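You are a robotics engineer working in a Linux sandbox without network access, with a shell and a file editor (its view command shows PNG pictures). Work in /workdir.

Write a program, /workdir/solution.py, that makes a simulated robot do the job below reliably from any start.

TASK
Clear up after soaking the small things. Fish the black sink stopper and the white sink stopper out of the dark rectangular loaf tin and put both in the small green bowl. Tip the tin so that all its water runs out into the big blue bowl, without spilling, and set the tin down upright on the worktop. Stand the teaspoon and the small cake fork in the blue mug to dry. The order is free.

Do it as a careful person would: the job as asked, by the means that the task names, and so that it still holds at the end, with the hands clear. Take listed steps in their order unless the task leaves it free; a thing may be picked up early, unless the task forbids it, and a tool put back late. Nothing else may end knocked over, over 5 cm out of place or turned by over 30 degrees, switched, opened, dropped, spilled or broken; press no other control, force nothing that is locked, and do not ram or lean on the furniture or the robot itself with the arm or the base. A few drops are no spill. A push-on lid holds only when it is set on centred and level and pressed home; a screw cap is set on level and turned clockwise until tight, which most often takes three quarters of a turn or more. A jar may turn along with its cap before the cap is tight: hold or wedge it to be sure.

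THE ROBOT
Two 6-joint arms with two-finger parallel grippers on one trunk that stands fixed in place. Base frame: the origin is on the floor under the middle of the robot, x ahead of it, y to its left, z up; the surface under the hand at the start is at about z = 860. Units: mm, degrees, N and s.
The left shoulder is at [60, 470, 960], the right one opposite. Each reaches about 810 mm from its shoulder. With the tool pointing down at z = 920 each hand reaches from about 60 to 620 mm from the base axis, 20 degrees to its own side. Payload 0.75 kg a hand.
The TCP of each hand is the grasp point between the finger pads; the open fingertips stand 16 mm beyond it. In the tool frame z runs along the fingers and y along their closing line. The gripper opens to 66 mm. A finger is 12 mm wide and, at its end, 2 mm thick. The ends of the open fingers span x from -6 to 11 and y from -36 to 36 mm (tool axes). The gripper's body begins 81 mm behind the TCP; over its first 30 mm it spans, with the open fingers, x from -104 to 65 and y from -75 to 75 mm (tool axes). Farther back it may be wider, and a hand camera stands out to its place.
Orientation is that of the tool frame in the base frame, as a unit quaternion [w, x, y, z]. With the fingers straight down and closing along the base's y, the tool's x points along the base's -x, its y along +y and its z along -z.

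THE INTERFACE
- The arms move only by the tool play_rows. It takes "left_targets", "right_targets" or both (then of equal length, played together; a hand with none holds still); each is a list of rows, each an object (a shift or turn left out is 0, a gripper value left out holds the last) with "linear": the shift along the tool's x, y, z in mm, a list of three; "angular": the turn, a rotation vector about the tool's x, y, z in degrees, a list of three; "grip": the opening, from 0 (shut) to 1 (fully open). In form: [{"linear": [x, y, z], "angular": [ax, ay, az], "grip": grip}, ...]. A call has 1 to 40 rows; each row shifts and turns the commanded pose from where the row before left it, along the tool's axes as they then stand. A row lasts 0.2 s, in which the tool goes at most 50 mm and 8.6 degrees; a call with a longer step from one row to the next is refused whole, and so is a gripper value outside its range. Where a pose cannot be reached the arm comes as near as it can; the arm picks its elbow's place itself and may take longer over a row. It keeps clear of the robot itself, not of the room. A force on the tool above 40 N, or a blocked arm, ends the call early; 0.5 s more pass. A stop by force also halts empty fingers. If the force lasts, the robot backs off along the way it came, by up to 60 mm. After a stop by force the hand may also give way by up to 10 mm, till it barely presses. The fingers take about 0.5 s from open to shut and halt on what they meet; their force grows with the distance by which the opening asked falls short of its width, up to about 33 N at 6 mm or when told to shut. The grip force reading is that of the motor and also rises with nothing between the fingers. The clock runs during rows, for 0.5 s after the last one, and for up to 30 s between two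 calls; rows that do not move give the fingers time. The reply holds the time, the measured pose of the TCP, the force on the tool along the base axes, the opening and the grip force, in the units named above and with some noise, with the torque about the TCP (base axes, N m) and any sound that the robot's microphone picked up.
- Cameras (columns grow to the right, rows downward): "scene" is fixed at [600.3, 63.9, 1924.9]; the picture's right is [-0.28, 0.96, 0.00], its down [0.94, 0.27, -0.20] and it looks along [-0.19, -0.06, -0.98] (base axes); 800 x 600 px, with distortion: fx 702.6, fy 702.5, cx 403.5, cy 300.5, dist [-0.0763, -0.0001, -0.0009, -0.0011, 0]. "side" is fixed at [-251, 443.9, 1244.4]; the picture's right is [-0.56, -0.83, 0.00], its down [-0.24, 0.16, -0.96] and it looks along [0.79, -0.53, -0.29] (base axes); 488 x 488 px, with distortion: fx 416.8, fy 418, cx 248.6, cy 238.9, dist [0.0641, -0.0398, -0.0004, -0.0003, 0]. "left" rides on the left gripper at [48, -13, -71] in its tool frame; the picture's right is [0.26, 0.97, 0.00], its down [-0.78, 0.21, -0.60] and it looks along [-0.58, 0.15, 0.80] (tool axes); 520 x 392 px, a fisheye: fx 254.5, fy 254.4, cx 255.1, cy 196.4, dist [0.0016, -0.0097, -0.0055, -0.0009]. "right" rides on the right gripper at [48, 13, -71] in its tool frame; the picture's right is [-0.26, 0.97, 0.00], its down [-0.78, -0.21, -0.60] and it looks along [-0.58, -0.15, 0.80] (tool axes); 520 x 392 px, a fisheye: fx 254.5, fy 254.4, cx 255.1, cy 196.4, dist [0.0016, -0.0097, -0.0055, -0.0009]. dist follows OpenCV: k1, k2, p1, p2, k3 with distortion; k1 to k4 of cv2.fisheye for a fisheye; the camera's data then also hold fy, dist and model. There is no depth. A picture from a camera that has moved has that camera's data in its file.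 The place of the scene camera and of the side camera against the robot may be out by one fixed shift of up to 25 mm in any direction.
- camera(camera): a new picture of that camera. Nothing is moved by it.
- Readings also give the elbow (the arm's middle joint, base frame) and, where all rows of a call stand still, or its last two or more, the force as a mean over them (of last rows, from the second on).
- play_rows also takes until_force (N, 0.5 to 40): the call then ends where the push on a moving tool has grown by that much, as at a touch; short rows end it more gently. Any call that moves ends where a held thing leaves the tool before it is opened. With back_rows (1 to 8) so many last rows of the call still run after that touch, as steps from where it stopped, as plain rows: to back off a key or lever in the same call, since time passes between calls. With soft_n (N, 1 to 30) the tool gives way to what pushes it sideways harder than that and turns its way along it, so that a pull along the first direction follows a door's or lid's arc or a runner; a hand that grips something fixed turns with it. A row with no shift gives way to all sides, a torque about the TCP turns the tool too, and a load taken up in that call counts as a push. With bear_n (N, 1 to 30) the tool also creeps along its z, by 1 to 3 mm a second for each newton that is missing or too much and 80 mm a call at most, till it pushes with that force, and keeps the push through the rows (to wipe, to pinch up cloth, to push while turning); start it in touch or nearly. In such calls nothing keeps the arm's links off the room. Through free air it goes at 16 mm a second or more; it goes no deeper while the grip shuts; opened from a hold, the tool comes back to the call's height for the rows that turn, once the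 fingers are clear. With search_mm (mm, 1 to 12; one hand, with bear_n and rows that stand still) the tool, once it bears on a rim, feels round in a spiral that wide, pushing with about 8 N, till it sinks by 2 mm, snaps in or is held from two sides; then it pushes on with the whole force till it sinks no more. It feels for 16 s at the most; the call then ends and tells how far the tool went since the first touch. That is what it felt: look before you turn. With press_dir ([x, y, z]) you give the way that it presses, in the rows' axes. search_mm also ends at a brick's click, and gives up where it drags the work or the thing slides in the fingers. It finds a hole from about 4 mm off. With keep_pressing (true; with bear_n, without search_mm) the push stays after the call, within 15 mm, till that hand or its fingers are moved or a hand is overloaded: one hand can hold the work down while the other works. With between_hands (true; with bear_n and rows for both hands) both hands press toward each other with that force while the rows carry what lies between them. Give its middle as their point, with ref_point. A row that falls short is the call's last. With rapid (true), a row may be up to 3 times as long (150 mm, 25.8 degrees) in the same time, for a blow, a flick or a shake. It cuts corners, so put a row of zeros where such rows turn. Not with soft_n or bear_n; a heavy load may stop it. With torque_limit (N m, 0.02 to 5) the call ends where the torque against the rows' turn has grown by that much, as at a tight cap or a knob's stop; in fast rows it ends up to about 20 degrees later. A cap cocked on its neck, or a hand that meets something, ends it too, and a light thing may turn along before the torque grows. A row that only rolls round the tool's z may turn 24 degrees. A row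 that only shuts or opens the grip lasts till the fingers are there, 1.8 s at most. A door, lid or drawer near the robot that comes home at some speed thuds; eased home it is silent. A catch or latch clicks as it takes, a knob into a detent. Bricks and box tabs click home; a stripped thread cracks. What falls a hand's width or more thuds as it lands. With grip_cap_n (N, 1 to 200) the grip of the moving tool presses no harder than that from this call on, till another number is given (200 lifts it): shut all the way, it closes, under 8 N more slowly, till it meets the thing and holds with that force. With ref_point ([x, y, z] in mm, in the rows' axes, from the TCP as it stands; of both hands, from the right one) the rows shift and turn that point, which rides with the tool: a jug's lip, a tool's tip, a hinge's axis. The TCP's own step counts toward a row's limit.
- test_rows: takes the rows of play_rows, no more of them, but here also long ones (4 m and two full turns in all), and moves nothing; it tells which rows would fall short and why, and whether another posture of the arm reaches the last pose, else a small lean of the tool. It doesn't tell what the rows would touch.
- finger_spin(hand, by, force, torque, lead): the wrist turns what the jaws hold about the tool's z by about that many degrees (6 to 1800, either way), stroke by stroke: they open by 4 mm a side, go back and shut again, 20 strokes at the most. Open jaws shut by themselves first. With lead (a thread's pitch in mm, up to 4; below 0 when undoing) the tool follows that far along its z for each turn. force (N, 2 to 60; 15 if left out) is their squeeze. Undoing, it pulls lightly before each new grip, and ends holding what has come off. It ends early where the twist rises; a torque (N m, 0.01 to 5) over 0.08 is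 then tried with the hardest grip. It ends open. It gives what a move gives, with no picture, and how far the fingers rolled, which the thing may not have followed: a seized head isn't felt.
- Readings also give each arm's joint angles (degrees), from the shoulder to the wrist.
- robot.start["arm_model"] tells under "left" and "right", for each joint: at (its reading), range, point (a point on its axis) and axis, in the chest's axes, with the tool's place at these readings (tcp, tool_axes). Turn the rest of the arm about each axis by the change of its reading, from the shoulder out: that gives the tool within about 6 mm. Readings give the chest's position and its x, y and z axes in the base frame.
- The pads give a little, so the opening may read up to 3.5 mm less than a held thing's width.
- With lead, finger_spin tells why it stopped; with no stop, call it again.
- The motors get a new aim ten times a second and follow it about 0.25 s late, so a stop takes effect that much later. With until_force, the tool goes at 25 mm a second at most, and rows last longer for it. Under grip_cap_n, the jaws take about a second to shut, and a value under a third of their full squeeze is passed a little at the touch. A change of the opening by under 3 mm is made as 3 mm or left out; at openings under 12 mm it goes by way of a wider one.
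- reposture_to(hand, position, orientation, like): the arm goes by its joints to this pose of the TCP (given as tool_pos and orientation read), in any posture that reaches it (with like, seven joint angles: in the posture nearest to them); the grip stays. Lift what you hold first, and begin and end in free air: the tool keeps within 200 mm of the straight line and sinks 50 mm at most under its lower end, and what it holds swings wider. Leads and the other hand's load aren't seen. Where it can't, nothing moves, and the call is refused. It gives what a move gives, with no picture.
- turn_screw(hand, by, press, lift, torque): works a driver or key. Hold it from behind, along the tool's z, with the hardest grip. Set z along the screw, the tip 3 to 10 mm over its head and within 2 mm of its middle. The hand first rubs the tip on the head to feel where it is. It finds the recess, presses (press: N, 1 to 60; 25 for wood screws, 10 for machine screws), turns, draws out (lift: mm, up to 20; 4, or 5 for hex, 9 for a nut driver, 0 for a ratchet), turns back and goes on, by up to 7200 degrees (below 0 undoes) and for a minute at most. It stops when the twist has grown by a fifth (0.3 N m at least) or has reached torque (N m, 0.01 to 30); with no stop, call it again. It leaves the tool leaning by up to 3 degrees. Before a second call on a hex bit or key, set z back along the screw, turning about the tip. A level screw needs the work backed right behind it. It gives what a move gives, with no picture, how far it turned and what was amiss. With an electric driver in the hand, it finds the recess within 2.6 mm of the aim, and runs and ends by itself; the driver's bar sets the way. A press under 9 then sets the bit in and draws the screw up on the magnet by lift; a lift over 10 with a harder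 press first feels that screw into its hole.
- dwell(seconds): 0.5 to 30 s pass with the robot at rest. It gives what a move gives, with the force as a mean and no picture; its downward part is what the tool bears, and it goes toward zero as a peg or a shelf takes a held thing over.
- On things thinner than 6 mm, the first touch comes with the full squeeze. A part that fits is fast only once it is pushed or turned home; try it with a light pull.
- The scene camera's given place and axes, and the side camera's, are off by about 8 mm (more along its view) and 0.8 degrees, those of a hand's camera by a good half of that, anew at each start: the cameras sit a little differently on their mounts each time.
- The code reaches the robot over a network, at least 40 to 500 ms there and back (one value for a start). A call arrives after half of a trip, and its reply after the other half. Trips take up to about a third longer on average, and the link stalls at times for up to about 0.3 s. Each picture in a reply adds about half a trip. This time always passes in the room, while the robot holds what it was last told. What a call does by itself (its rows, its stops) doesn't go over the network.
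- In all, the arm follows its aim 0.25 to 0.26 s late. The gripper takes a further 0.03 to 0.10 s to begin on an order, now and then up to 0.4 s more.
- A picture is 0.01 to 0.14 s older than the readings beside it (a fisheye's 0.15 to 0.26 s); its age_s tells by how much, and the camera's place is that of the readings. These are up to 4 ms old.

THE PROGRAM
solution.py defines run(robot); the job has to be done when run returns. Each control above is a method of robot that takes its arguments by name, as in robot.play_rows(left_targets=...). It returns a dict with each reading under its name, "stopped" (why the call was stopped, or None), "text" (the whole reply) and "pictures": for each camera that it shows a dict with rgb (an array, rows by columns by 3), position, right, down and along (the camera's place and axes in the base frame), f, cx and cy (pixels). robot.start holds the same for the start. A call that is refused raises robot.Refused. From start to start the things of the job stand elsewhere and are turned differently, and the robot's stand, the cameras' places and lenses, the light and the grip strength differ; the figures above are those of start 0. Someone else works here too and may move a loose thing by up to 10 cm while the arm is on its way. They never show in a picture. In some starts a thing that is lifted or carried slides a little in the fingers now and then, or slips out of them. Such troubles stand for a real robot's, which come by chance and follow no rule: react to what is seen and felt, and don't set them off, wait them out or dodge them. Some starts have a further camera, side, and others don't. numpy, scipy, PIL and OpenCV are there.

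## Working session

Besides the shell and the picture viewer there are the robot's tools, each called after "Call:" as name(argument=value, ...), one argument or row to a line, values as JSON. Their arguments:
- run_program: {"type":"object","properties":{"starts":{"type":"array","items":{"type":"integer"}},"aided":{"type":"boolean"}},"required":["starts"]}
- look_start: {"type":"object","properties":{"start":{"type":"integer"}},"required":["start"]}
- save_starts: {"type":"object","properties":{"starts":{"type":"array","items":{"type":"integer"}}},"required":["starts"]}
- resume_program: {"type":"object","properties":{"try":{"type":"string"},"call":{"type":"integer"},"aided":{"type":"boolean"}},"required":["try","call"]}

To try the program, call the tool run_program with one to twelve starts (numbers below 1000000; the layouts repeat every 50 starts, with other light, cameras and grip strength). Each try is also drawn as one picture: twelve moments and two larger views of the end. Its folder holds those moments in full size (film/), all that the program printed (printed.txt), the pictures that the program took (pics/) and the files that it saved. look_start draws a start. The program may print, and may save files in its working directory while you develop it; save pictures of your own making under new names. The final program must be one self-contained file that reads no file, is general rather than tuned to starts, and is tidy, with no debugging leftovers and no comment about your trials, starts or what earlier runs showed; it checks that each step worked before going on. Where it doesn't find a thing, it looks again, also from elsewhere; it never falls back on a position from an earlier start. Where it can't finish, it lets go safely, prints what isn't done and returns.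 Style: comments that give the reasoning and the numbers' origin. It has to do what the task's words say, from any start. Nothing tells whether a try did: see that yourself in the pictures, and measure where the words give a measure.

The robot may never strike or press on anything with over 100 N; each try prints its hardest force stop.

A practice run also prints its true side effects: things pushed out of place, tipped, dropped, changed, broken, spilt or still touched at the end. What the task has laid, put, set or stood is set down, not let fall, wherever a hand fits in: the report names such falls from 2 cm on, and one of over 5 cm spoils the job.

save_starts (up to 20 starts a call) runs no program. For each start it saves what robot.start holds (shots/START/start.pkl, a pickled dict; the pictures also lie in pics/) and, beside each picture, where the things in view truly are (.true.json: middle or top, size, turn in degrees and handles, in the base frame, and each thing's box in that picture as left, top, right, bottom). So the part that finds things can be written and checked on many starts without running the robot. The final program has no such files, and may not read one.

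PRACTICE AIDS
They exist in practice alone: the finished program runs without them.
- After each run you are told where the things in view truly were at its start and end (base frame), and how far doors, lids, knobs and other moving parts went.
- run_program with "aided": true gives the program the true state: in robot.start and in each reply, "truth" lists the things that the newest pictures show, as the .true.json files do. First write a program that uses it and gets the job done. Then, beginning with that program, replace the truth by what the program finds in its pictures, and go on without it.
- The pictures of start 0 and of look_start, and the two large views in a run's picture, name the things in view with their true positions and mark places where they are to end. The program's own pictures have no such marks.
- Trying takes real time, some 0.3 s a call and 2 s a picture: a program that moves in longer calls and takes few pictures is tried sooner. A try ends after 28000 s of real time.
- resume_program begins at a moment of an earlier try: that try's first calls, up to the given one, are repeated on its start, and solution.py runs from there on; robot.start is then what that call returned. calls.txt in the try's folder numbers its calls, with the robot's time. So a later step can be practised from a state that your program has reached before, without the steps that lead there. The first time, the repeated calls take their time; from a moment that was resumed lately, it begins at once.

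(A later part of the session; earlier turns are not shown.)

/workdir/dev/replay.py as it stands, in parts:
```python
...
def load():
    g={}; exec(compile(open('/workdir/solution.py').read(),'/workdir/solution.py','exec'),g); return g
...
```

Call:
run_program(
  starts=[40,41,42,43,44,45,46,47,48,49],
)

```text
start 40: the program ran to its end; ended at 430 s after 194 calls; force stops 0; side effects: none; picture: runs/041_start40/film.png
truly, at the start (base frame, mm): sink stopper middle [480.0, 330.0, 877.0], turned -90.0 degrees; cereal bowl middle [400.0, 120.0, 894.0], turned -90.0 degrees; sink stopper middle [580.0, 330.0, 877.0], turned -90.0 degrees; loaf tin middle [530.0, 330.0, 895.0], turned 0.0 degrees; serving bowl middle [595.0, 120.0, 910.0], turned -90.0 degrees; dark worktop top [660.0, 100.0, 860.0], turned -90.0 degrees; teaspoon middle [436.0, -124.0, 867.0], turned 95.0 degrees; blue mug top [550.0, -60.0, 867.0], turned 0.0 degrees; cake fork middle [490.0, -289.0, 863.0], turned 0.0 degrees; tumbler middle [430.0, -650.0, 906.0], turned -90.0 degrees; kitchen scale tare button middle [524.0, -685.0, 879.0], slid to -0.0 (shut 0.0, open 2.0)
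truly, at the end (base frame, mm): sink stopper middle [414.0, 132.0, 884.0], turned -120.0 degrees; cereal bowl middle [400.0, 120.0, 894.0], turned -90.0 degrees; sink stopper middle [384.0, 104.0, 889.0], turned -166.0 degrees; loaf tin middle [531.0, 341.0, 895.0], turned 1.0 degrees; serving bowl middle [595.0, 120.0, 910.0], turned -90.0 degrees; dark worktop top [660.0, 100.0, 860.0], turned -90.0 degrees; teaspoon middle [559.0, -47.0, 929.0], turned -110.0 degrees; blue mug top [550.0, -60.0, 867.0], turned 0.0 degrees; cake fork middle [554.0, -52.0, 929.0], turned -67.0 degrees; tumbler middle [430.0, -650.0, 906.0], turned -90.0 degrees; kitchen scale tare button middle [524.0, -685.0, 879.0], slid to -0.0 (shut 0.0, open 2.0)
truly, parts that move: kitchen scale tare button slides from 0 (shut) to 2 (open) mm: -0 at the start, -0 to -0 on the way, -0 at the end; right base cupboard door turns from 0 (shut) to 108 (open) degrees: 0 at the start, 0 to 0 on the way, 0 at the end; toaster browning dial turns from 0 (shut) to 250 (open) degrees: 100 at the start, 100 to 100 on the way, 100 at the end; toaster lever slides from 0 (shut) to 76 (open) mm: -0 at the start, -0 to -0 on the way, -0 at the end; toaster cancel button slides from 0 (shut) to 2 (open) mm: -0 at the start, -0 to -0 on the way, -0 at the end; kettle lid turns from 0 (shut) to 82 (open) degrees: -0 at the start, -0 to -0 on the way, -0 at the end; kettle switch turns from 0 (shut) to 14 (open) degrees: 0 at the start, 0 to 0 on the way, 0 at the end; top drawer slides from 0 (shut) to 595 (open) mm: 0 at the start, 0 to 0 on the way, 0 at the end
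All done.

start 41: the program ran to its end; ended at 418 s after 201 calls; force stops 0; side effects: none; picture: runs/041_start41/film.png
truly, at the start (base frame, mm): sink stopper middle [530.0, 380.0, 877.0], turned -90.0 degrees; cereal bowl middle [402.0, 146.0, 894.0], turned -169.0 degrees; sink stopper middle [630.0, 380.0, 877.0], turned -90.0 degrees; loaf tin middle [580.0, 380.0, 895.0], turned 0.0 degrees; serving bowl middle [645.0, 170.0, 910.0], turned -90.0 degrees; dark worktop top [710.0, 150.0, 860.0], turned -90.0 degrees; teaspoon middle [441.0, -43.0, 867.0], turned -97.0 degrees; blue mug top [557.0, -41.0, 867.0], turned -93.0 degrees; cake fork middle [540.0, -239.0, 863.0], turned 0.0 degrees; tumbler middle [480.0, -600.0, 906.0], turned -90.0 degrees; kitchen scale tare button middle [574.0, -635.0, 879.0], slid to -0.0 (shut 0.0, open 2.0)
truly, at the end (base frame, mm): sink stopper middle [415.0, 159.0, 884.0], turned -133.0 degrees; cereal bowl middle [402.0, 146.0, 894.0], turned -169.0 degrees; sink stopper middle [386.0, 131.0, 889.0], turned -70.0 degrees; loaf tin middle [584.0, 391.0, 895.0], turned 0.0 degrees; serving bowl middle [645.0, 170.0, 910.0], turned -90.0 degrees; dark worktop top [710.0, 150.0, 860.0], turned -90.0 degrees; teaspoon middle [574.0, -38.0, 928.0], turned -169.0 degrees; blue mug top [557.0, -41.0, 867.0], turned -93.0 degrees; cake fork middle [565.0, -29.0, 927.0], turned -79.0 degrees; tumbler middle [480.0, -600.0, 906.0], turned -90.0 degrees; kitchen scale tare button middle [574.0, -635.0, 879.0], slid to -0.0 (shut 0.0, open 2.0)
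truly, parts that move: kitchen scale tare button slides from 0 (shut) to 2 (open) mm: -0 at the start, -0 to -0 on the way, -0 at the end; toaster browning dial turns from 0 (shut) to 250 (open) degrees: 100 at the start, 100 to 100 on the way, 100 at the end; right base cupboard door turns from 0 (shut) to 108 (open) degrees: 0 at the start, 0 to 0 on the way, 0 at the end; toaster lever slides from 0 (shut) to 76 (open) mm: -0 at the start, -0 to -0 on the way, -0 at the end; toaster cancel button slides from 0 (shut) to 2 (open) mm: -0 at the start, -0 to -0 on the way, -0 at the end; kettle lid turns from 0 (shut) to 82 (open) degrees: -0 at the start, -0 to -0 on the way, -0 at the end; kettle switch turns from 0 (shut) to 14 (open) degrees: 0 at the start, 0 to 0 on the way, 0 at the end
white stopper: the white stopper isn't where it was
All done.

start 42: the program ran to its end; ended at 367 s after 192 calls; force stops 0; side effects: none; picture: runs/041_start42/film.png
truly, at the start (base frame, mm): sink stopper middle [480.0, 330.0, 877.0], turned -90.0 degrees; cereal bowl middle [361.0, 158.0, 894.0], turned -74.0 degrees; sink stopper middle [580.0, 330.0, 877.0], turned -90.0 degrees; loaf tin middle [530.0, 330.0, 895.0], turned 0.0 degrees; serving bowl middle [595.0, 120.0, 910.0], turned -90.0 degrees; dark worktop top [660.0, 100.0, 860.0], turned -90.0 degrees; teaspoon middle [392.0, -232.0, 867.0], turned -114.0 degrees; blue mug top [550.0, -60.0, 867.0], turned 0.0 degrees; cake fork middle [490.0, -289.0, 863.0], turned 0.0 degrees; tumbler middle [430.0, -650.0, 906.0], turned -90.0 degrees; kitchen scale tare button middle [524.0, -685.0, 879.0], slid to -0.0 (shut 0.0, open 2.0)
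truly, at the end (base frame, mm): sink stopper middle [375.0, 171.0, 885.0], turned -135.0 degrees; cereal bowl middle [361.0, 158.0, 894.0], turned -74.0 degrees; sink stopper middle [345.0, 142.0, 889.0], turned 180.0 degrees; loaf tin middle [533.0, 344.0, 895.0], turned 3.0 degrees; serving bowl middle [595.0, 120.0, 910.0], turned -90.0 degrees; dark worktop top [660.0, 100.0, 860.0], turned -90.0 degrees; teaspoon middle [560.0, -48.0, 928.0], turned -105.0 degrees; blue mug top [550.0, -60.0, 867.0], turned 0.0 degrees; cake fork middle [560.0, -67.0, 926.0], turned -87.0 degrees; tumbler middle [430.0, -650.0, 906.0], turned -90.0 degrees; kitchen scale tare button middle [524.0, -685.0, 879.0], slid to -0.0 (shut 0.0, open 2.0)
truly, parts that move: kitchen scale tare button slides from 0 (shut) to 2 (open) mm: -0 at the start, -0 to -0 on the way, -0 at the end; toaster browning dial turns from 0 (shut) to 250 (open) degrees: 100 at the start, 100 to 100 on the way, 100 at the end; right base cupboard door turns from 0 (shut) to 108 (open) degrees: 0 at the start, 0 to 0 on the way, 0 at the end; toaster lever slides from 0 (shut) to 76 (open) mm: -0 at the start, -0 to -0 on the way, -0 at the end; toaster cancel button slides from 0 (shut) to 2 (open) mm: -0 at the start, -0 to -0 on the way, -0 at the end; kettle lid turns from 0 (shut) to 82 (open) degrees: -0 at the start, -0 to -0 on the way, -0 at the end; kettle switch turns from 0 (shut) to 14 (open) degrees: 0 at the start, 0 to 0 on the way, 0 at the end; top drawer slides from 0 (shut) to 595 (open) mm: 0 at the start, 0 to 0 on the way, 0 at the end
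All done.

start 43: the program ran to its end; ended at 374 s after 194 calls; force stops 0; side effects: none; picture: runs/041_start43/film.png
truly, at the start (base frame, mm): sink stopper middle [480.0, 330.0, 877.0], turned -90.0 degrees; cereal bowl middle [363.0, 115.0, 894.0], turned 0.0 degrees; sink stopper middle [580.0, 330.0, 877.0], turned -90.0 degrees; loaf tin middle [530.0, 330.0, 895.0], turned 0.0 degrees; serving bowl middle [595.0, 120.0, 910.0], turned -90.0 degrees; dark worktop top [660.0, 100.0, 860.0], turned -90.0 degrees; teaspoon middle [364.0, -181.0, 867.0], turned 106.0 degrees; blue mug top [550.0, -60.0, 867.0], turned 0.0 degrees; cake fork middle [490.0, -289.0, 863.0], turned 0.0 degrees; tumbler middle [430.0, -650.0, 906.0], turned -90.0 degrees; kitchen scale tare button middle [524.0, -685.0, 879.0], slid to -0.0 (shut 0.0, open 2.0)
truly, at the end (base frame, mm): sink stopper middle [373.0, 131.0, 884.0], turned -152.0 degrees; cereal bowl middle [363.0, 115.0, 894.0], turned 0.0 degrees; sink stopper middle [345.0, 100.0, 889.0], turned 178.0 degrees; loaf tin middle [533.0, 346.0, 895.0], turned 1.0 degrees; serving bowl middle [595.0, 120.0, 910.0], turned -90.0 degrees; dark worktop top [660.0, 100.0, 860.0], turned -90.0 degrees; teaspoon middle [568.0, -55.0, 929.0], turned -168.0 degrees; blue mug top [550.0, -60.0, 867.0], turned 0.0 degrees; cake fork middle [559.0, -55.0, 926.0], turned -78.0 degrees; tumbler middle [430.0, -650.0, 906.0], turned -90.0 degrees; kitchen scale tare button middle [524.0, -685.0, 879.0], slid to -0.0 (shut 0.0, open 2.0)
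truly, parts that move: kitchen scale tare button slides from 0 (shut) to 2 (open) mm: -0 at the start, -0 to -0 on the way, -0 at the end; right base cupboard door turns from 0 (shut) to 108 (open) degrees: 0 at the start, 0 to 0 on the way, 0 at the end; toaster lever slides from 0 (shut) to 76 (open) mm: -0 at the start, -0 to -0 on the way, -0 at the end; toaster browning dial turns from 0 (shut) to 250 (open) degrees: 100 at the start, 100 to 100 on the way, 100 at the end; toaster cancel button slides from 0 (shut) to 2 (open) mm: -0 at the start, -0 to -0 on the way, -0 at the end; kettle lid turns from 0 (shut) to 82 (open) degrees: -0 at the start, -0 to -0 on the way, -0 at the end; kettle switch turns from 0 (shut) to 14 (open) degrees: 0 at the start, 0 to 0 on the way, 0 at the end; top drawer slides from 0 (shut) to 595 (open) mm: 0 at the start, 0 to 0 on the way, 0 at the end
All done.

start 44: the program ran to its end; ended at 426 s after 221 calls; force stops 0; side effects: none; picture: runs/041_start44/film.png
truly, at the start (base frame, mm): sink stopper middle [480.0, 330.0, 877.0], turned -90.0 degrees; cereal bowl middle [357.0, 122.0, 894.0], turned 74.0 degrees; sink stopper middle [580.0, 330.0, 877.0], turned -90.0 degrees; loaf tin middle [530.0, 330.0, 895.0], turned 0.0 degrees; serving bowl middle [595.0, 120.0, 910.0], turned -90.0 degrees; dark worktop top [660.0, 100.0, 860.0], turned -90.0 degrees; teaspoon middle [380.0, -48.0, 867.0], turned 132.0 degrees; blue mug top [550.0, -60.0, 867.0], turned 0.0 degrees; cake fork middle [490.0, -289.0, 863.0], turned 0.0 degrees; tumbler middle [430.0, -650.0, 906.0], turned -90.0 degrees; kitchen scale tare button middle [524.0, -685.0, 879.0], slid to -0.0 (shut 0.0, open 2.0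)
truly, at the end (base frame, mm): sink stopper middle [372.0, 133.0, 884.0], turned -109.0 degrees; cereal bowl middle [357.0, 122.0, 894.0], turned 74.0 degrees; sink stopper middle [338.0, 108.0, 888.0], turned 178.0 degrees; loaf tin middle [536.0, 346.0, 895.0], turned 1.0 degrees; serving bowl middle [595.0, 120.0, 910.0], turned -90.0 degrees; dark worktop top [660.0, 100.0, 860.0], turned -90.0 degrees; teaspoon middle [567.0, -58.0, 928.0], turned -170.0 degrees; blue mug top [550.0, -60.0, 867.0], turned 0.0 degrees; cake fork middle [559.0, -52.0, 928.0], turned -98.0 degrees; tumbler middle [430.0, -650.0, 906.0], turned -90.0 degrees; kitchen scale tare button middle [524.0, -685.0, 879.0], slid to -0.0 (shut 0.0, open 2.0)
truly, parts that move: kitchen scale tare button slides from 0 (shut) to 2 (open) mm: -0 at the start, -0 to -0 on the way, -0 at the end; toaster browning dial turns from 0 (shut) to 250 (open) degrees: 100 at the start, 100 to 100 on the way, 100 at the end; right base cupboard door turns from 0 (shut) to 108 (open) degrees: 0 at the start, 0 to 0 on the way, 0 at the end; toaster lever slides from 0 (shut) to 76 (open) mm: -0 at the start, -0 to -0 on the way, -0 at the end; toaster cancel button slides from 0 (shut) to 2 (open) mm: -0 at the start, -0 to -0 on the way, -0 at the end; kettle lid turns from 0 (shut) to 82 (open) degrees: -0 at the start, -0 to -0 on the way, -0 at the end; kettle switch turns from 0 (shut) to 14 (open) degrees: 0 at the start, 0 to 0 on the way, 0 at the end; top drawer slides from 0 (shut) to 595 (open) mm: 0 at the start, 0 to 0 on the way, 0 at the end
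tin: it has slid in the fingers
All done.

start 45: the program ran to its end; ended at 401 s after 202 calls; force stops 0; side effects: none; picture: runs/041_start45/film.png
truly, at the start (base frame, mm): sink stopper middle [430.0, 330.0, 877.0], turned -90.0 degrees; cereal bowl middle [304.0, 66.0, 894.0], turned 3.0 degrees; sink stopper middle [530.0, 330.0, 877.0], turned -90.0 degrees; loaf tin middle [480.0, 330.0, 895.0], turned 0.0 degrees; serving bowl middle [545.0, 120.0, 910.0], turned -90.0 degrees; dark worktop top [610.0, 100.0, 860.0], turned -90.0 degrees; teaspoon middle [416.0, -143.0, 867.0], turned 6.0 degrees; blue mug top [500.0, -60.0, 867.0], turned 0.0 degrees; cake fork middle [440.0, -289.0, 863.0], turned 0.0 degrees; tumbler middle [380.0, -650.0, 906.0], turned -90.0 degrees; kitchen scale middle [560.0, -630.0, 869.0], turned -90.0 degrees
truly, at the end (base frame, mm): sink stopper middle [320.0, 77.0, 885.0], turned -108.0 degrees; cereal bowl middle [304.0, 66.0, 894.0], turned 3.0 degrees; sink stopper middle [284.0, 56.0, 888.0], turned -158.0 degrees; loaf tin middle [481.0, 347.0, 895.0], turned 0.0 degrees; serving bowl middle [545.0, 120.0, 910.0], turned -90.0 degrees; dark worktop top [610.0, 100.0, 860.0], turned -90.0 degrees; teaspoon middle [518.0, -58.0, 929.0], turned -179.0 degrees; blue mug top [500.0, -60.0, 867.0], turned 0.0 degrees; cake fork middle [512.0, -64.0, 928.0], turned -67.0 degrees; tumbler middle [380.0, -650.0, 906.0], turned -90.0 degrees; kitchen scale middle [560.0, -630.0, 869.0], turned -90.0 degrees
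truly, parts that move: toaster browning dial turns from 0 (shut) to 250 (open) degrees: 100 at the start, 100 to 100 on the way, 100 at the end; toaster lever slides from 0 (shut) to 76 (open) mm: -0 at the start, -0 to -0 on the way, -0 at the end; toaster cancel button slides from 0 (shut) to 2 (open) mm: -0 at the start, -0 to -0 on the way, -0 at the end; kitchen scale tare button slides from 0 (shut) to 2 (open) mm: -0 at the start, -0 to -0 on the way, -0 at the end; top drawer slides from 0 (shut) to 595 (open) mm: 0 at the start, 0 to 0 on the way, 0 at the end; right base cupboard door turns from 0 (shut) to 108 (open) degrees: 0 at the start, 0 to 0 on the way, 0 at the end; kettle lid turns from 0 (shut) to 82 (open) degrees: -0 at the start, -0 to -0 on the way, -0 at the end; kettle switch turns from 0 (shut) to 14 (open) degrees: 0 at the start, 0 to 0 on the way, 0 at the end
white stopper: the white stopper isn't where it was
All done.

start 46: the program ran to its end; ended at 391 s after 189 calls; force stops 0; side effects: none; picture: runs/041_start46/film.png
truly, at the start (base frame, mm): sink stopper middle [430.0, 180.0, 877.0], turned -90.0 degrees; cereal bowl middle [320.0, -86.0, 894.0], turned 95.0 degrees; sink stopper middle [530.0, 180.0, 877.0], turned -90.0 degrees; loaf tin middle [480.0, 180.0, 895.0], turned 0.0 degrees; serving bowl middle [545.0, -30.0, 910.0], turned -90.0 degrees; dark worktop top [610.0, -50.0, 860.0], turned -90.0 degrees; teaspoon middle [366.0, -419.0, 867.0], turned 82.0 degrees; blue mug top [500.0, -210.0, 867.0], turned 0.0 degrees; cake fork middle [440.0, -439.0, 863.0], turned 0.0 degrees; mug middle [518.0, -210.0, 907.0], turned 0.0 degrees; toaster browning dial middle [612.0, 550.0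, 898.0], turned to 100.0 degrees (shut 0.0, open 250.0); toaster cancel button middle [615.0, 610.0, 898.0], slid to -0.0 (shut 0.0, open 2.0)
truly, at the end (base frame, mm): sink stopper middle [334.0, -76.0, 884.0], turned -165.0 degrees; cereal bowl middle [320.0, -86.0, 894.0], turned 95.0 degrees; sink stopper middle [298.0, -96.0, 890.0], turned -109.0 degrees; loaf tin middle [481.0, 190.0, 895.0], turned 1.0 degrees; serving bowl middle [545.0, -30.0, 910.0], turned -90.0 degrees; dark worktop top [610.0, -50.0, 860.0], turned -90.0 degrees; teaspoon middle [505.0, -191.0, 930.0], turned -109.0 degrees; blue mug top [500.0, -210.0, 867.0], turned 0.0 degrees; cake fork middle [499.0, -198.0, 927.0], turned -31.0 degrees; tumbler middle [380.0, -800.0, 906.0], turned -90.0 degrees
truly, parts that move: toaster browning dial turns from 0 (shut) to 250 (open) degrees: 100 at the start, 100 to 100 on the way, 100 at the end; toaster cancel button slides from 0 (shut) to 2 (open) mm: -0 at the start, -0 to -0 on the way, -0 at the end; toaster lever slides from 0 (shut) to 76 (open) mm: -0 at the start, -0 to -0 on the way, -0 at the end; kettle switch turns from 0 (shut) to 14 (open) degrees: 0 at the start, 0 to 0 on the way, 0 at the end; kitchen scale tare button slides from 0 (shut) to 2 (open) mm: -0 at the start, -0 to -0 on the way, -0 at the end; right base cupboard door turns from 0 (shut) to 108 (open) degrees: 0 at the start, 0 to 0 on the way, 0 at the end; kettle lid turns from 0 (shut) to 82 (open) degrees: -0 at the start, -0 to -0 on the way, -0 at the end
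All done.

start 47: the program ran to its end; ended at 378 s after 190 calls; force stops 0; side effects: none; picture: runs/041_start47/film.png
truly, at the start (base frame, mm): sink stopper middle [430.0, 280.0, 877.0], turned -90.0 degrees; cereal bowl middle [319.0, 84.0, 894.0], turned -178.0 degrees; sink stopper middle [530.0, 280.0, 877.0], turned -90.0 degrees; loaf tin middle [480.0, 280.0, 895.0], turned 0.0 degrees; serving bowl middle [545.0, 70.0, 910.0], turned -90.0 degrees; dark worktop top [610.0, 50.0, 860.0], turned -90.0 degrees; teaspoon middle [381.0, -99.0, 867.0], turned 86.0 degrees; blue mug top [500.0, -110.0, 867.0], turned 0.0 degrees; cake fork middle [440.0, -339.0, 863.0], turned 0.0 degrees; tumbler middle [380.0, -700.0, 906.0], turned -90.0 degrees; kitchen scale middle [560.0, -680.0, 869.0], turned -90.0 degrees
truly, at the end (base frame, mm): sink stopper middle [335.0, 93.0, 884.0], turned -116.0 degrees; cereal bowl middle [319.0, 84.0, 894.0], turned -178.0 degrees; sink stopper middle [301.0, 72.0, 890.0], turned -116.0 degrees; loaf tin middle [483.0, 296.0, 895.0], turned 0.0 degrees; serving bowl middle [545.0, 70.0, 910.0], turned -90.0 degrees; dark worktop top [610.0, 50.0, 860.0], turned -90.0 degrees; teaspoon middle [517.0, -109.0, 928.0], turned -176.0 degrees; blue mug top [500.0, -110.0, 867.0], turned 0.0 degrees; cake fork middle [512.0, -116.0, 928.0], turned -65.0 degrees; tumbler middle [380.0, -700.0, 906.0], turned -90.0 degrees; kitchen scale middle [560.0, -680.0, 869.0], turned -90.0 degrees; toaster browning dial middle [612.0, 650.0, 898.0], turned to 100.0 degrees (shut 0.0, open 250.0)
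truly, parts that move: toaster browning dial turns from 0 (shut) to 250 (open) degrees: 100 at the start, 100 to 100 on the way, 100 at the end; toaster lever slides from 0 (shut) to 76 (open) mm: -0 at the start, -0 to -0 on the way, -0 at the end; toaster cancel button slides from 0 (shut) to 2 (open) mm: -0 at the start, -0 to -0 on the way, -0 at the end; kitchen scale tare button slides from 0 (shut) to 2 (open) mm: -0 at the start, -0 to -0 on the way, -0 at the end; right base cupboard door turns from 0 (shut) to 108 (open) degrees: 0 at the start, 0 to 0 on the way, 0 at the end; kettle lid turns from 0 (shut) to 82 (open) degrees: -0 at the start, -0 to -0 on the way, -0 at the end; kettle switch turns from 0 (shut) to 14 (open) degrees: 0 at the start, 0 to 0 on the way, 0 at the end
All done.

start 48: the program ran to its end; ended at 401 s after 204 calls; force stops 0; side effects: none; picture: runs/041_start48/film.png
truly, at the start (base frame, mm): sink stopper middle [480.0, 330.0, 877.0], turned -90.0 degrees; cereal bowl middle [378.0, 83.0, 894.0], turned 93.0 degrees; sink stopper middle [580.0, 330.0, 877.0], turned -90.0 degrees; loaf tin middle [530.0, 330.0, 895.0], turned 0.0 degrees; serving bowl middle [595.0, 120.0, 910.0], turned -90.0 degrees; dark worktop top [660.0, 100.0, 860.0], turned -90.0 degrees; teaspoon middle [386.0, -148.0, 867.0], turned -37.0 degrees; blue mug top [550.0, -60.0, 867.0], turned 0.0 degrees; cake fork middle [490.0, -289.0, 863.0], turned 0.0 degrees; tumbler middle [430.0, -650.0, 906.0], turned -90.0 degrees; kitchen scale tare button middle [524.0, -685.0, 879.0], slid to -0.0 (shut 0.0, open 2.0)
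truly, at the end (base frame, mm): sink stopper middle [393.0, 93.0, 884.0], turned -96.0 degrees; cereal bowl middle [378.0, 83.0, 894.0], turned 93.0 degrees; sink stopper middle [360.0, 69.0, 890.0], turned 152.0 degrees; loaf tin middle [536.0, 341.0, 895.0], turned 2.0 degrees; serving bowl middle [595.0, 120.0, 910.0], turned -90.0 degrees; dark worktop top [660.0, 100.0, 860.0], turned -90.0 degrees; teaspoon middle [567.0, -56.0, 929.0], turned -171.0 degrees; blue mug top [550.0, -60.0, 867.0], turned 0.0 degrees; cake fork middle [559.0, -50.0, 927.0], turned -94.0 degrees; tumbler middle [430.0, -650.0, 906.0], turned -90.0 degrees; kitchen scale tare button middle [524.0, -685.0, 879.0], slid to -0.0 (shut 0.0, open 2.0)
truly, parts that move: kitchen scale tare button slides from 0 (shut) to 2 (open) mm: -0 at the start, -0 to -0 on the way, -0 at the end; toaster browning dial turns from 0 (shut) to 250 (open) degrees: 100 at the start, 100 to 100 on the way, 100 at the end; right base cupboard door turns from 0 (shut) to 108 (open) degrees: 0 at the start, 0 to 0 on the way, 0 at the end; toaster cancel button slides from 0 (shut) to 2 (open) mm: -0 at the start, -0 to -0 on the way, -0 at the end; toaster lever slides from 0 (shut) to 76 (open) mm: -0 at the start, -0 to -0 on the way, -0 at the end; kettle lid turns from 0 (shut) to 82 (open) degrees: -0 at the start, -0 to -0 on the way, -0 at the end; kettle switch turns from 0 (shut) to 14 (open) degrees: 0 at the start, 0 to 0 on the way, 0 at the end
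white stopper: the white stopper isn't where it was
All done.

start 49: the program ran to its end; ended at 433 s after 204 calls; force stops 0; side effects: none; picture: runs/041_start49/film.png
truly, at the start (base frame, mm): sink stopper middle [430.0, 280.0, 877.0], turned -90.0 degrees; cereal bowl middle [333.0, 72.0, 894.0], turned 0.0 degrees; sink stopper middle [530.0, 280.0, 877.0], turned -90.0 degrees; loaf tin middle [480.0, 280.0, 895.0], turned 0.0 degrees; serving bowl middle [545.0, 70.0, 910.0], turned -90.0 degrees; dark worktop top [610.0, 50.0, 860.0], turned -90.0 degrees; teaspoon middle [330.0, -203.0, 867.0], turned -53.0 degrees; blue mug top [500.0, -110.0, 867.0], turned 0.0 degrees; cake fork middle [440.0, -339.0, 863.0], turned 0.0 degrees; tumbler middle [380.0, -700.0, 906.0], turned -90.0 degrees; kitchen scale middle [560.0, -680.0, 869.0], turned -90.0 degrees
truly, at the end (base frame, mm): sink stopper middle [348.0, 82.0, 884.0], turned -99.0 degrees; cereal bowl middle [333.0, 72.0, 894.0], turned 0.0 degrees; sink stopper middle [315.0, 59.0, 889.0], turned -115.0 degrees; loaf tin middle [487.0, 296.0, 895.0], turned 1.0 degrees; serving bowl middle [545.0, 70.0, 910.0], turned -90.0 degrees; dark worktop top [610.0, 50.0, 860.0], turned -90.0 degrees; teaspoon middle [518.0, -108.0, 929.0], turned -172.0 degrees; blue mug top [500.0, -110.0, 867.0], turned 0.0 degrees; cake fork middle [512.0, -114.0, 928.0], turned -66.0 degrees; tumbler middle [380.0, -700.0, 906.0], turned -90.0 degrees; kitchen scale middle [560.0, -680.0, 869.0], turned -90.0 degrees
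truly, parts that move: toaster browning dial turns from 0 (shut) to 250 (open) degrees: 100 at the start, 100 to 100 on the way, 100 at the end; toaster lever slides from 0 (shut) to 76 (open) mm: -0 at the start, -0 to -0 on the way, -0 at the end; toaster cancel button slides from 0 (shut) to 2 (open) mm: -0 at the start, -0 to -0 on the way, -0 at the end; kitchen scale tare button slides from 0 (shut) to 2 (open) mm: -0 at the start, -0 to -0 on the way, -0 at the end; right base cupboard door turns from 0 (shut) to 108 (open) degrees: 0 at the start, 0 to 0 on the way, 0 at the end; kettle lid turns from 0 (shut) to 82 (open) degrees: -0 at the start, -0 to -0 on the way, -0 at the end; kettle switch turns from 0 (shut) to 14 (open) degrees: 0 at the start, 0 to 0 on the way, 0 at the end; top drawer slides from 0 (shut) to 595 (open) mm: 0 at the start, 0 to 0 on the way, 0 at the end
spoon: the spoon isn't where it was
All done.
```

View /workdir/runs/041_start44/film.png

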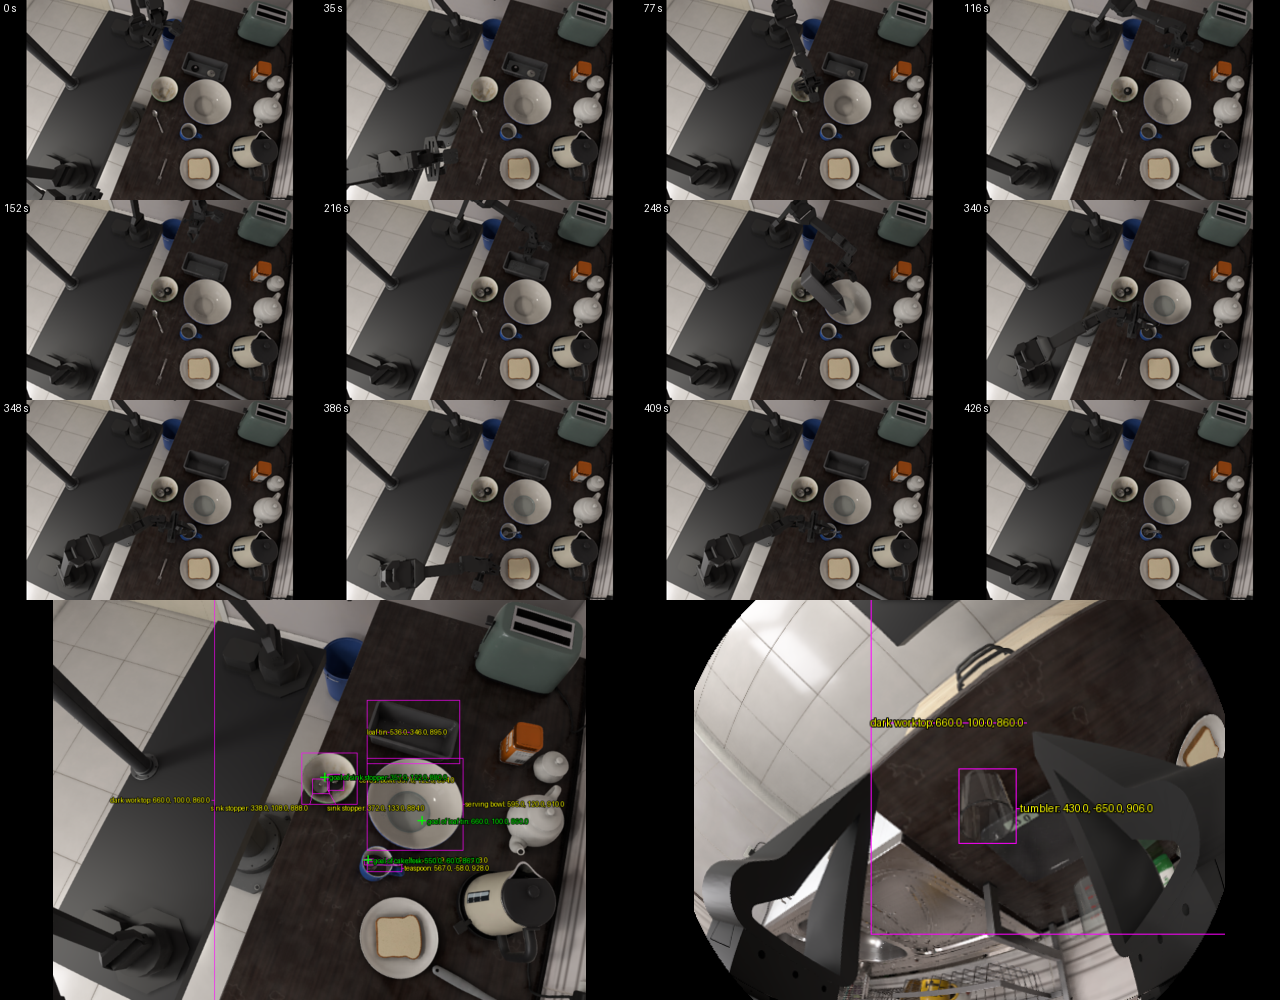

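```bash
cd /workdir/runs && ls 041_start44 041_start44/film && ls 041_start44/pics | tail -8 && for s in 40 41 42 43 44 45 46 47 48 49; do echo "== $s"; cat 041_start$s/printed.txt; done
```

```text
041_start44:
calls.txt
film
film.png
pics
printed.txt
solution.py

041_start44/film:
00_0s.png
01_35s.png
02_77s.png
03_116s.png
04_152s.png
05_216s.png
06_248s.png
07_340s.png
08_348s.png
09_386s.png
10_409s.png
11_426s.png
241_right.json
241_right.png
242_scene.json
242_scene.png
246_scene.json
246_scene.png
247_scene.json
247_scene.png
== 40
All done.
== 41
white stopper: the white stopper isn't where it was
All done.
== 42
All done.
== 43
All done.
== 44
tin: it has slid in the fingers
All done.
== 45
white stopper: the white stopper isn't where it was
All done.
== 46
All done.
== 47
All done.
== 48
white stopper: the white stopper isn't where it was
All done.
== 49
spoon: the spoon isn't where it was
All done.
```

```bash
cd /workdir/dev && cat > sheet.py <<'EOF'
import sys, glob, json, cv2, numpy as np
run = sys.argv[1]; starts = sys.argv[3:]
tiles = []
for s in starts:
    d = f"../runs/{run}_start{s}"
    pics = sorted(glob.glob(d + "/pics/*_scene.png"))
    pair = []
    for p in (pics[1], pics[-1]):
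        im = cv2.imread(p); j = json.load(open(p[:-3] + "json"))
        P = np.array([500, 130, 900.]) - np.array(j["position"])
        x, y, z = (P @ np.array(j[k]) for k in ("right", "down", "along"))
        u, v = int(j["cx"] + j["f"] * x / z), int(j["cy"] + j["f"] * y / z)
        im = cv2.copyMakeBorder(im, 300, 300, 300, 300, cv2.BORDER_CONSTANT)
        c = im[v + 300 - 220:v + 300 + 280, u + 300 - 170:u + 300 + 170]
        c = (255 * (c / 255.) ** 0.7).astype(np.uint8)
        cv2.putText(c, s, (4, 20), 0, 0.7, (0, 255, 255), 2)
        pair.append(c)
    tiles.append(np.vstack(pair))
cv2.imwrite(sys.argv[2], np.hstack(tiles))
EOF
python3 sheet.py 041 sheet_a.png 40 41 42 43 44; python3 sheet.py 041 sheet_b.png 45 46 47 48 49; ls -la sheet_a.png sheet_b.png
```

```text
-rw-r--r-- 1 agent agent 2374694 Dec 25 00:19 sheet_a.png
-rw-r--r-- 1 agent agent 2565008 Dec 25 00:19 sheet_b.png
```

View /workdir/dev/sheet_a.png

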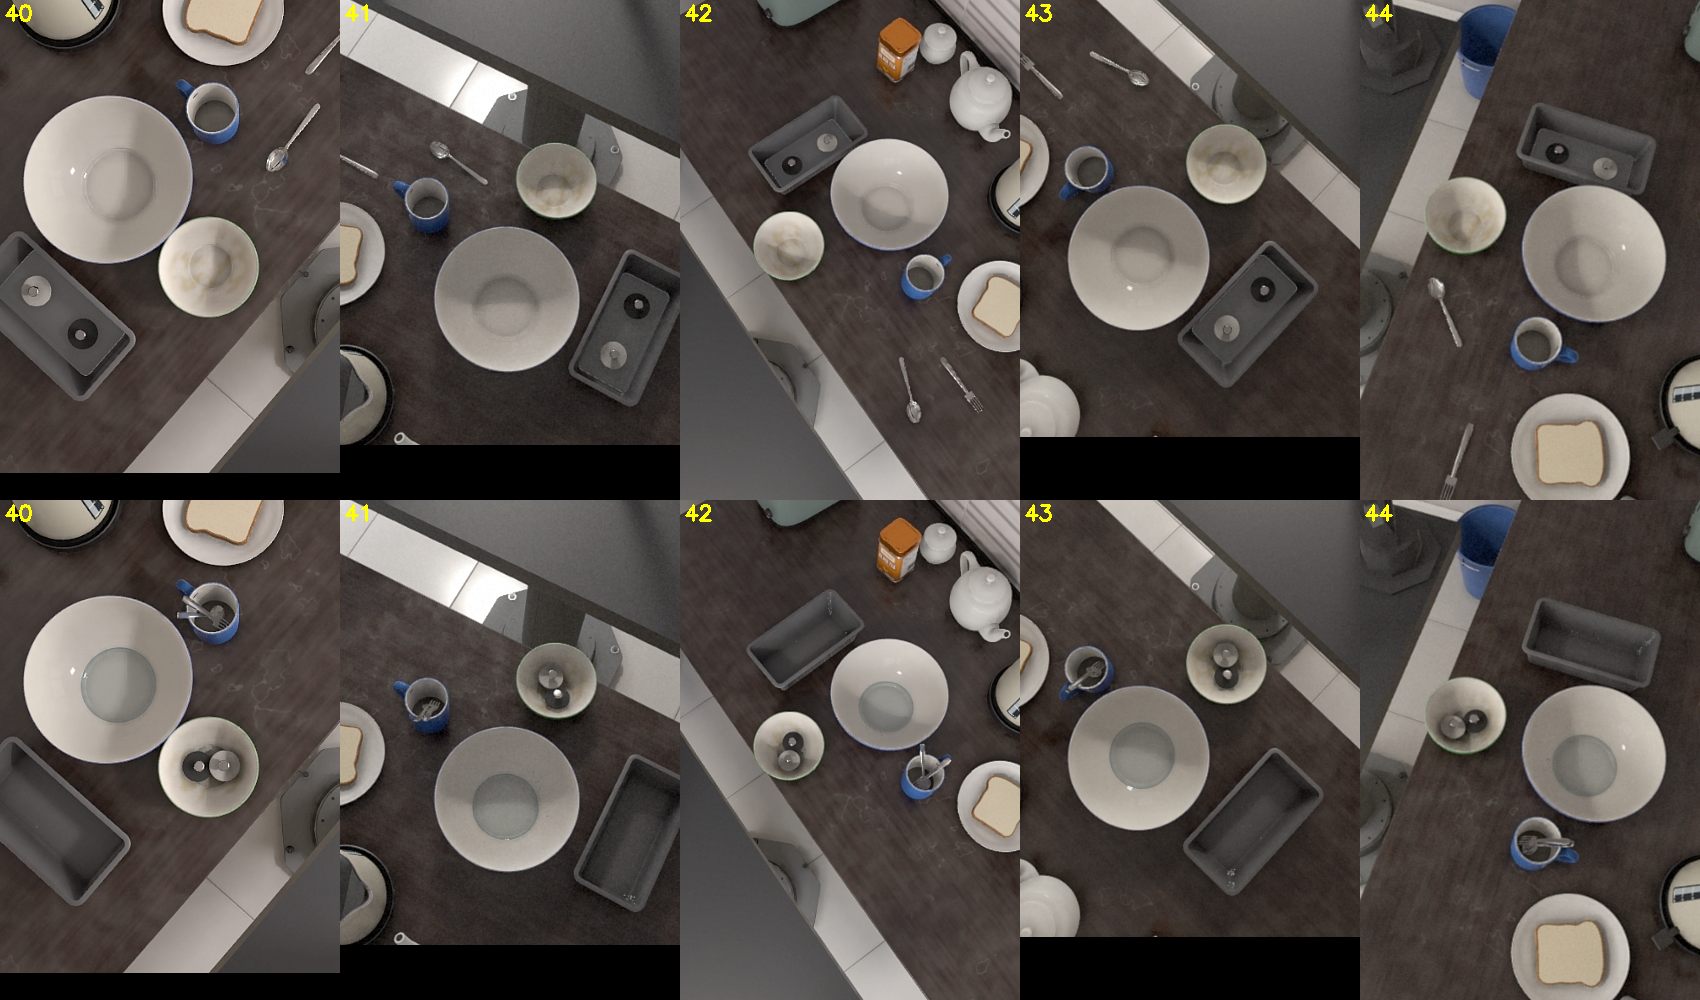

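View /workdir/dev/sheet_b.png

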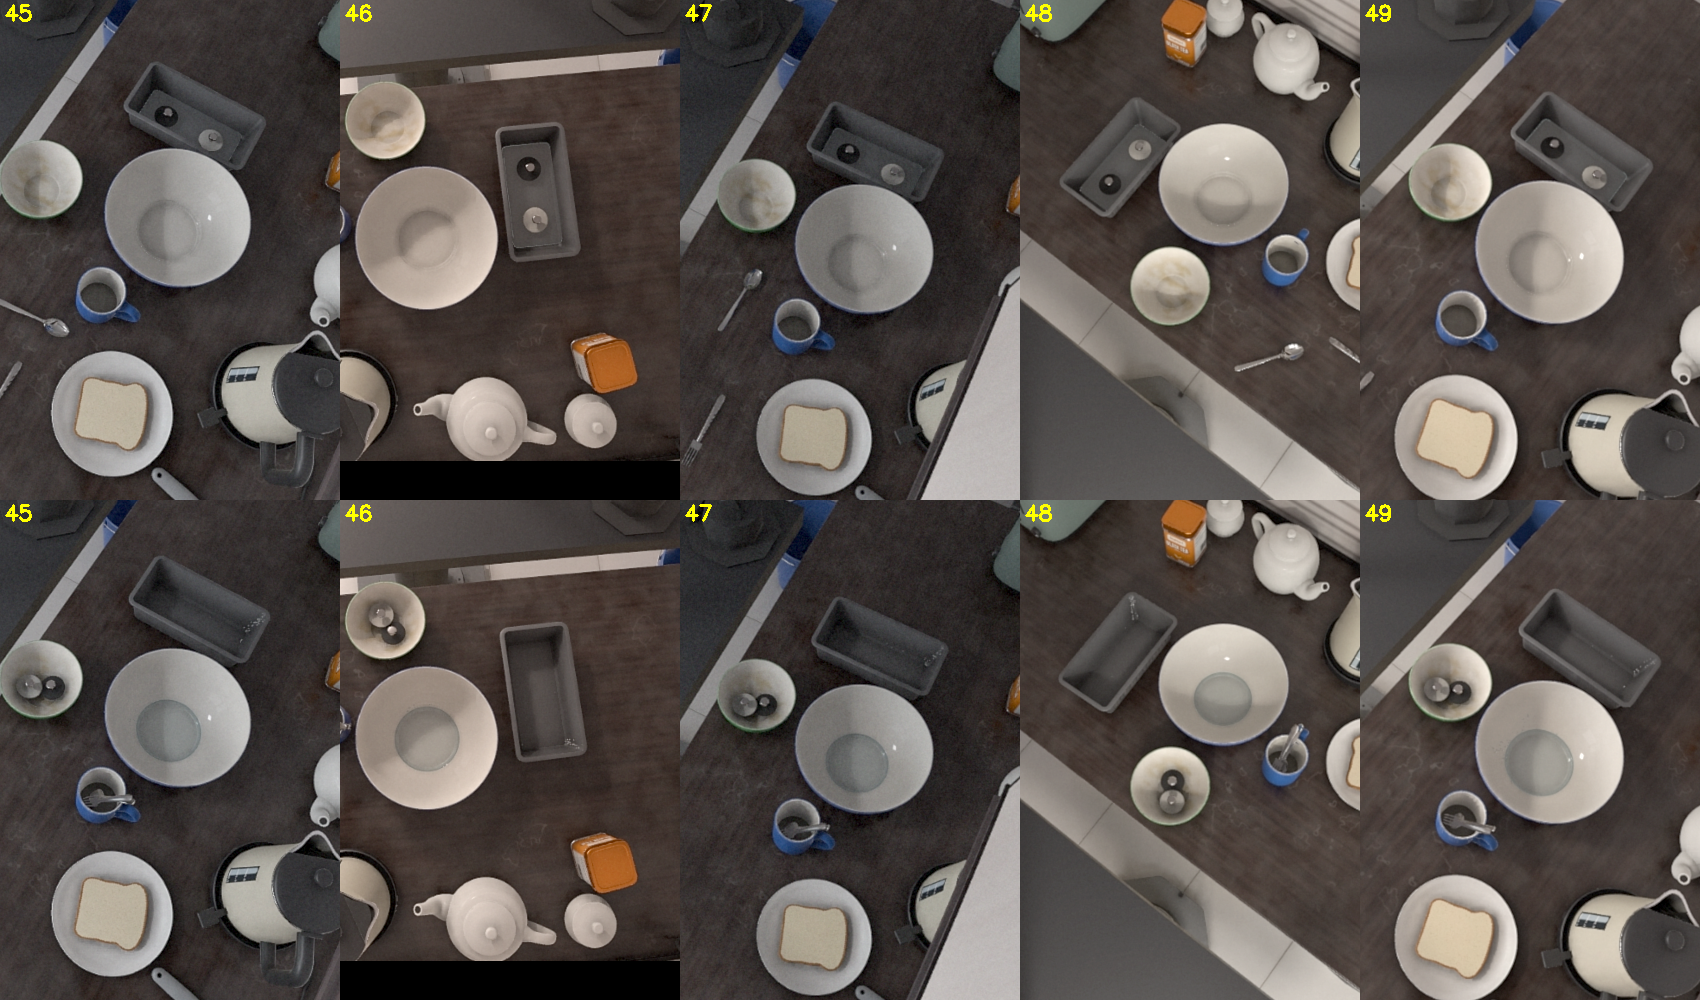

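```bash
cd /workdir/runs && for s in 41 45 48 49; do echo "== $s"; ls 041_start$s/pics/*_scene.png | xargs -n1 basename | tr '\n' ' '; echo; done; sed -n 30,75p 041_start41/calls.txt | cut -c1-150
```

```text
== 41
000_scene.png 009_scene.png 028_scene.png 052_scene.png 055_scene.png 060_scene.png 061_scene.png 069_scene.png 073_scene.png 097_scene.png 102_scene.png 103_scene.png 116_scene.png 119_scene.png 124_scene.png 128_scene.png 131_scene.png 134_scene.png 137_scene.png 140_scene.png 152_scene.png 164_scene.png 165_scene.png 182_scene.png 185_scene.png 188_scene.png 191_scene.png 195_scene.png 196_scene.png 216_scene.png 219_scene.png 222_scene.png 226_scene.png 227_scene.png 
== 45
000_scene.png 009_scene.png 028_scene.png 054_scene.png 059_scene.png 060_scene.png 068_scene.png 071_scene.png 075_scene.png 099_scene.png 104_scene.png 105_scene.png 120_scene.png 125_scene.png 129_scene.png 132_scene.png 135_scene.png 138_scene.png 141_scene.png 153_scene.png 165_scene.png 166_scene.png 183_scene.png 186_scene.png 189_scene.png 192_scene.png 196_scene.png 197_scene.png 217_scene.png 220_scene.png 223_scene.png 227_scene.png 228_scene.png 
== 48
000_scene.png 009_scene.png 028_scene.png 052_scene.png 055_scene.png 060_scene.png 061_scene.png 069_scene.png 073_scene.png 097_scene.png 102_scene.png 103_scene.png 116_scene.png 119_scene.png 124_scene.png 128_scene.png 131_scene.png 134_scene.png 137_scene.png 140_scene.png 152_scene.png 165_scene.png 166_scene.png 183_scene.png 186_scene.png 189_scene.png 192_scene.png 196_scene.png 197_scene.png 214_scene.png 217_scene.png 220_scene.png 223_scene.png 228_scene.png 229_scene.png 
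== 49
000_scene.png 009_scene.png 028_scene.png 052_scene.png 055_scene.png 060_scene.png 061_scene.png 084_scene.png 087_scene.png 092_scene.png 093_scene.png 106_scene.png 109_scene.png 114_scene.png 118_scene.png 121_scene.png 124_scene.png 127_scene.png 130_scene.png 143_scene.png 155_scene.png 156_scene.png 164_scene.png 167_scene.png 185_scene.png 188_scene.png 191_scene.png 194_scene.png 198_scene.png 199_scene.png 220_scene.png 223_scene.png 226_scene.png 230_scene.png 231_scene.png 
30 63.7 s camera
31 65.5 s play_rows
32 65.6 s camera
33 66.9 s play_rows
34 69.9 s play_rows
35 72.8 s play_rows
36 72.8 s camera
37 75.6 s play_rows
38 75.7 s camera
39 78.0 s play_rows
40 78.1 s camera
41 78.3 s camera
42 80.3 s play_rows
43 80.4 s camera
44 80.6 s camera
45 81.9 s play_rows
46 84.8 s play_rows
47 88.7 s play_rows
48 88.8 s camera
49 95.6 s camera
50 105.3 s play_rows
51 105.4 s camera
52 108.1 s play_rows
53 108.2 s camera
54 110.6 s play_rows
55 110.7 s camera
56 110.9 s camera
57 113.6 s play_rows
58 117.0 s play_rows
59 117.1 s camera
60 127.8 s play_rows
61 127.9 s camera
62 130.6 s play_rows
63 130.7 s camera
64 133.1 s play_rows
65 133.2 s camera
66 135.3 s play_rows
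67 135.4 s camera
68 137.1 s play_rows
69 137.2 s camera
70 138.5 s play_rows
71 141.7 s play_rows
72 144.7 s play_rows
73 144.8 s camera
74 147.6 s play_rows
75 147.7 s camera
```

```bash
cd /workdir/dev && cat > pairs.py <<'EOF'
import json, cv2, numpy as np
cases = [("41", "061", "073", (580, 380)), ("45", "060", "075", (480, 330)), ("48", "061", "073", (530, 330)), ("49", "156", "167", (350, -203))]
tiles = []
for s, a, b, at in cases:
    pair = []
    for n in (a, b):
        p = f"../runs/041_start{s}/pics/{n}_scene.png"
        im = cv2.imread(p); j = json.load(open(p[:-3] + "json"))
        P = np.array([*at, 880.]) - np.array(j["position"])
        x, y, z = (P @ np.array(j[k]) for k in ("right", "down", "along"))
        u, v = int(j["cx"] + j["f"] * x / z), int(j["cy"] + j["f"] * y / z)
        im = cv2.copyMakeBorder(im, 300, 300, 300, 300, cv2.BORDER_CONSTANT)
        c = cv2.resize(im[v + 200:v + 400, u + 200:u + 400], None, fx=2, fy=2, interpolation=cv2.INTER_CUBIC)
        c = (255 * (c / 255.) ** 0.7).astype(np.uint8)
        cv2.putText(c, f"{s} pic {n}", (4, 20), 0, 0.7, (0, 255, 255), 2)
        pair.append(c)
    tiles.append(np.vstack(pair))
cv2.imwrite("pairs.png", np.hstack(tiles))
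EOF
python3 pairs.py
```

```text
(no output)
```

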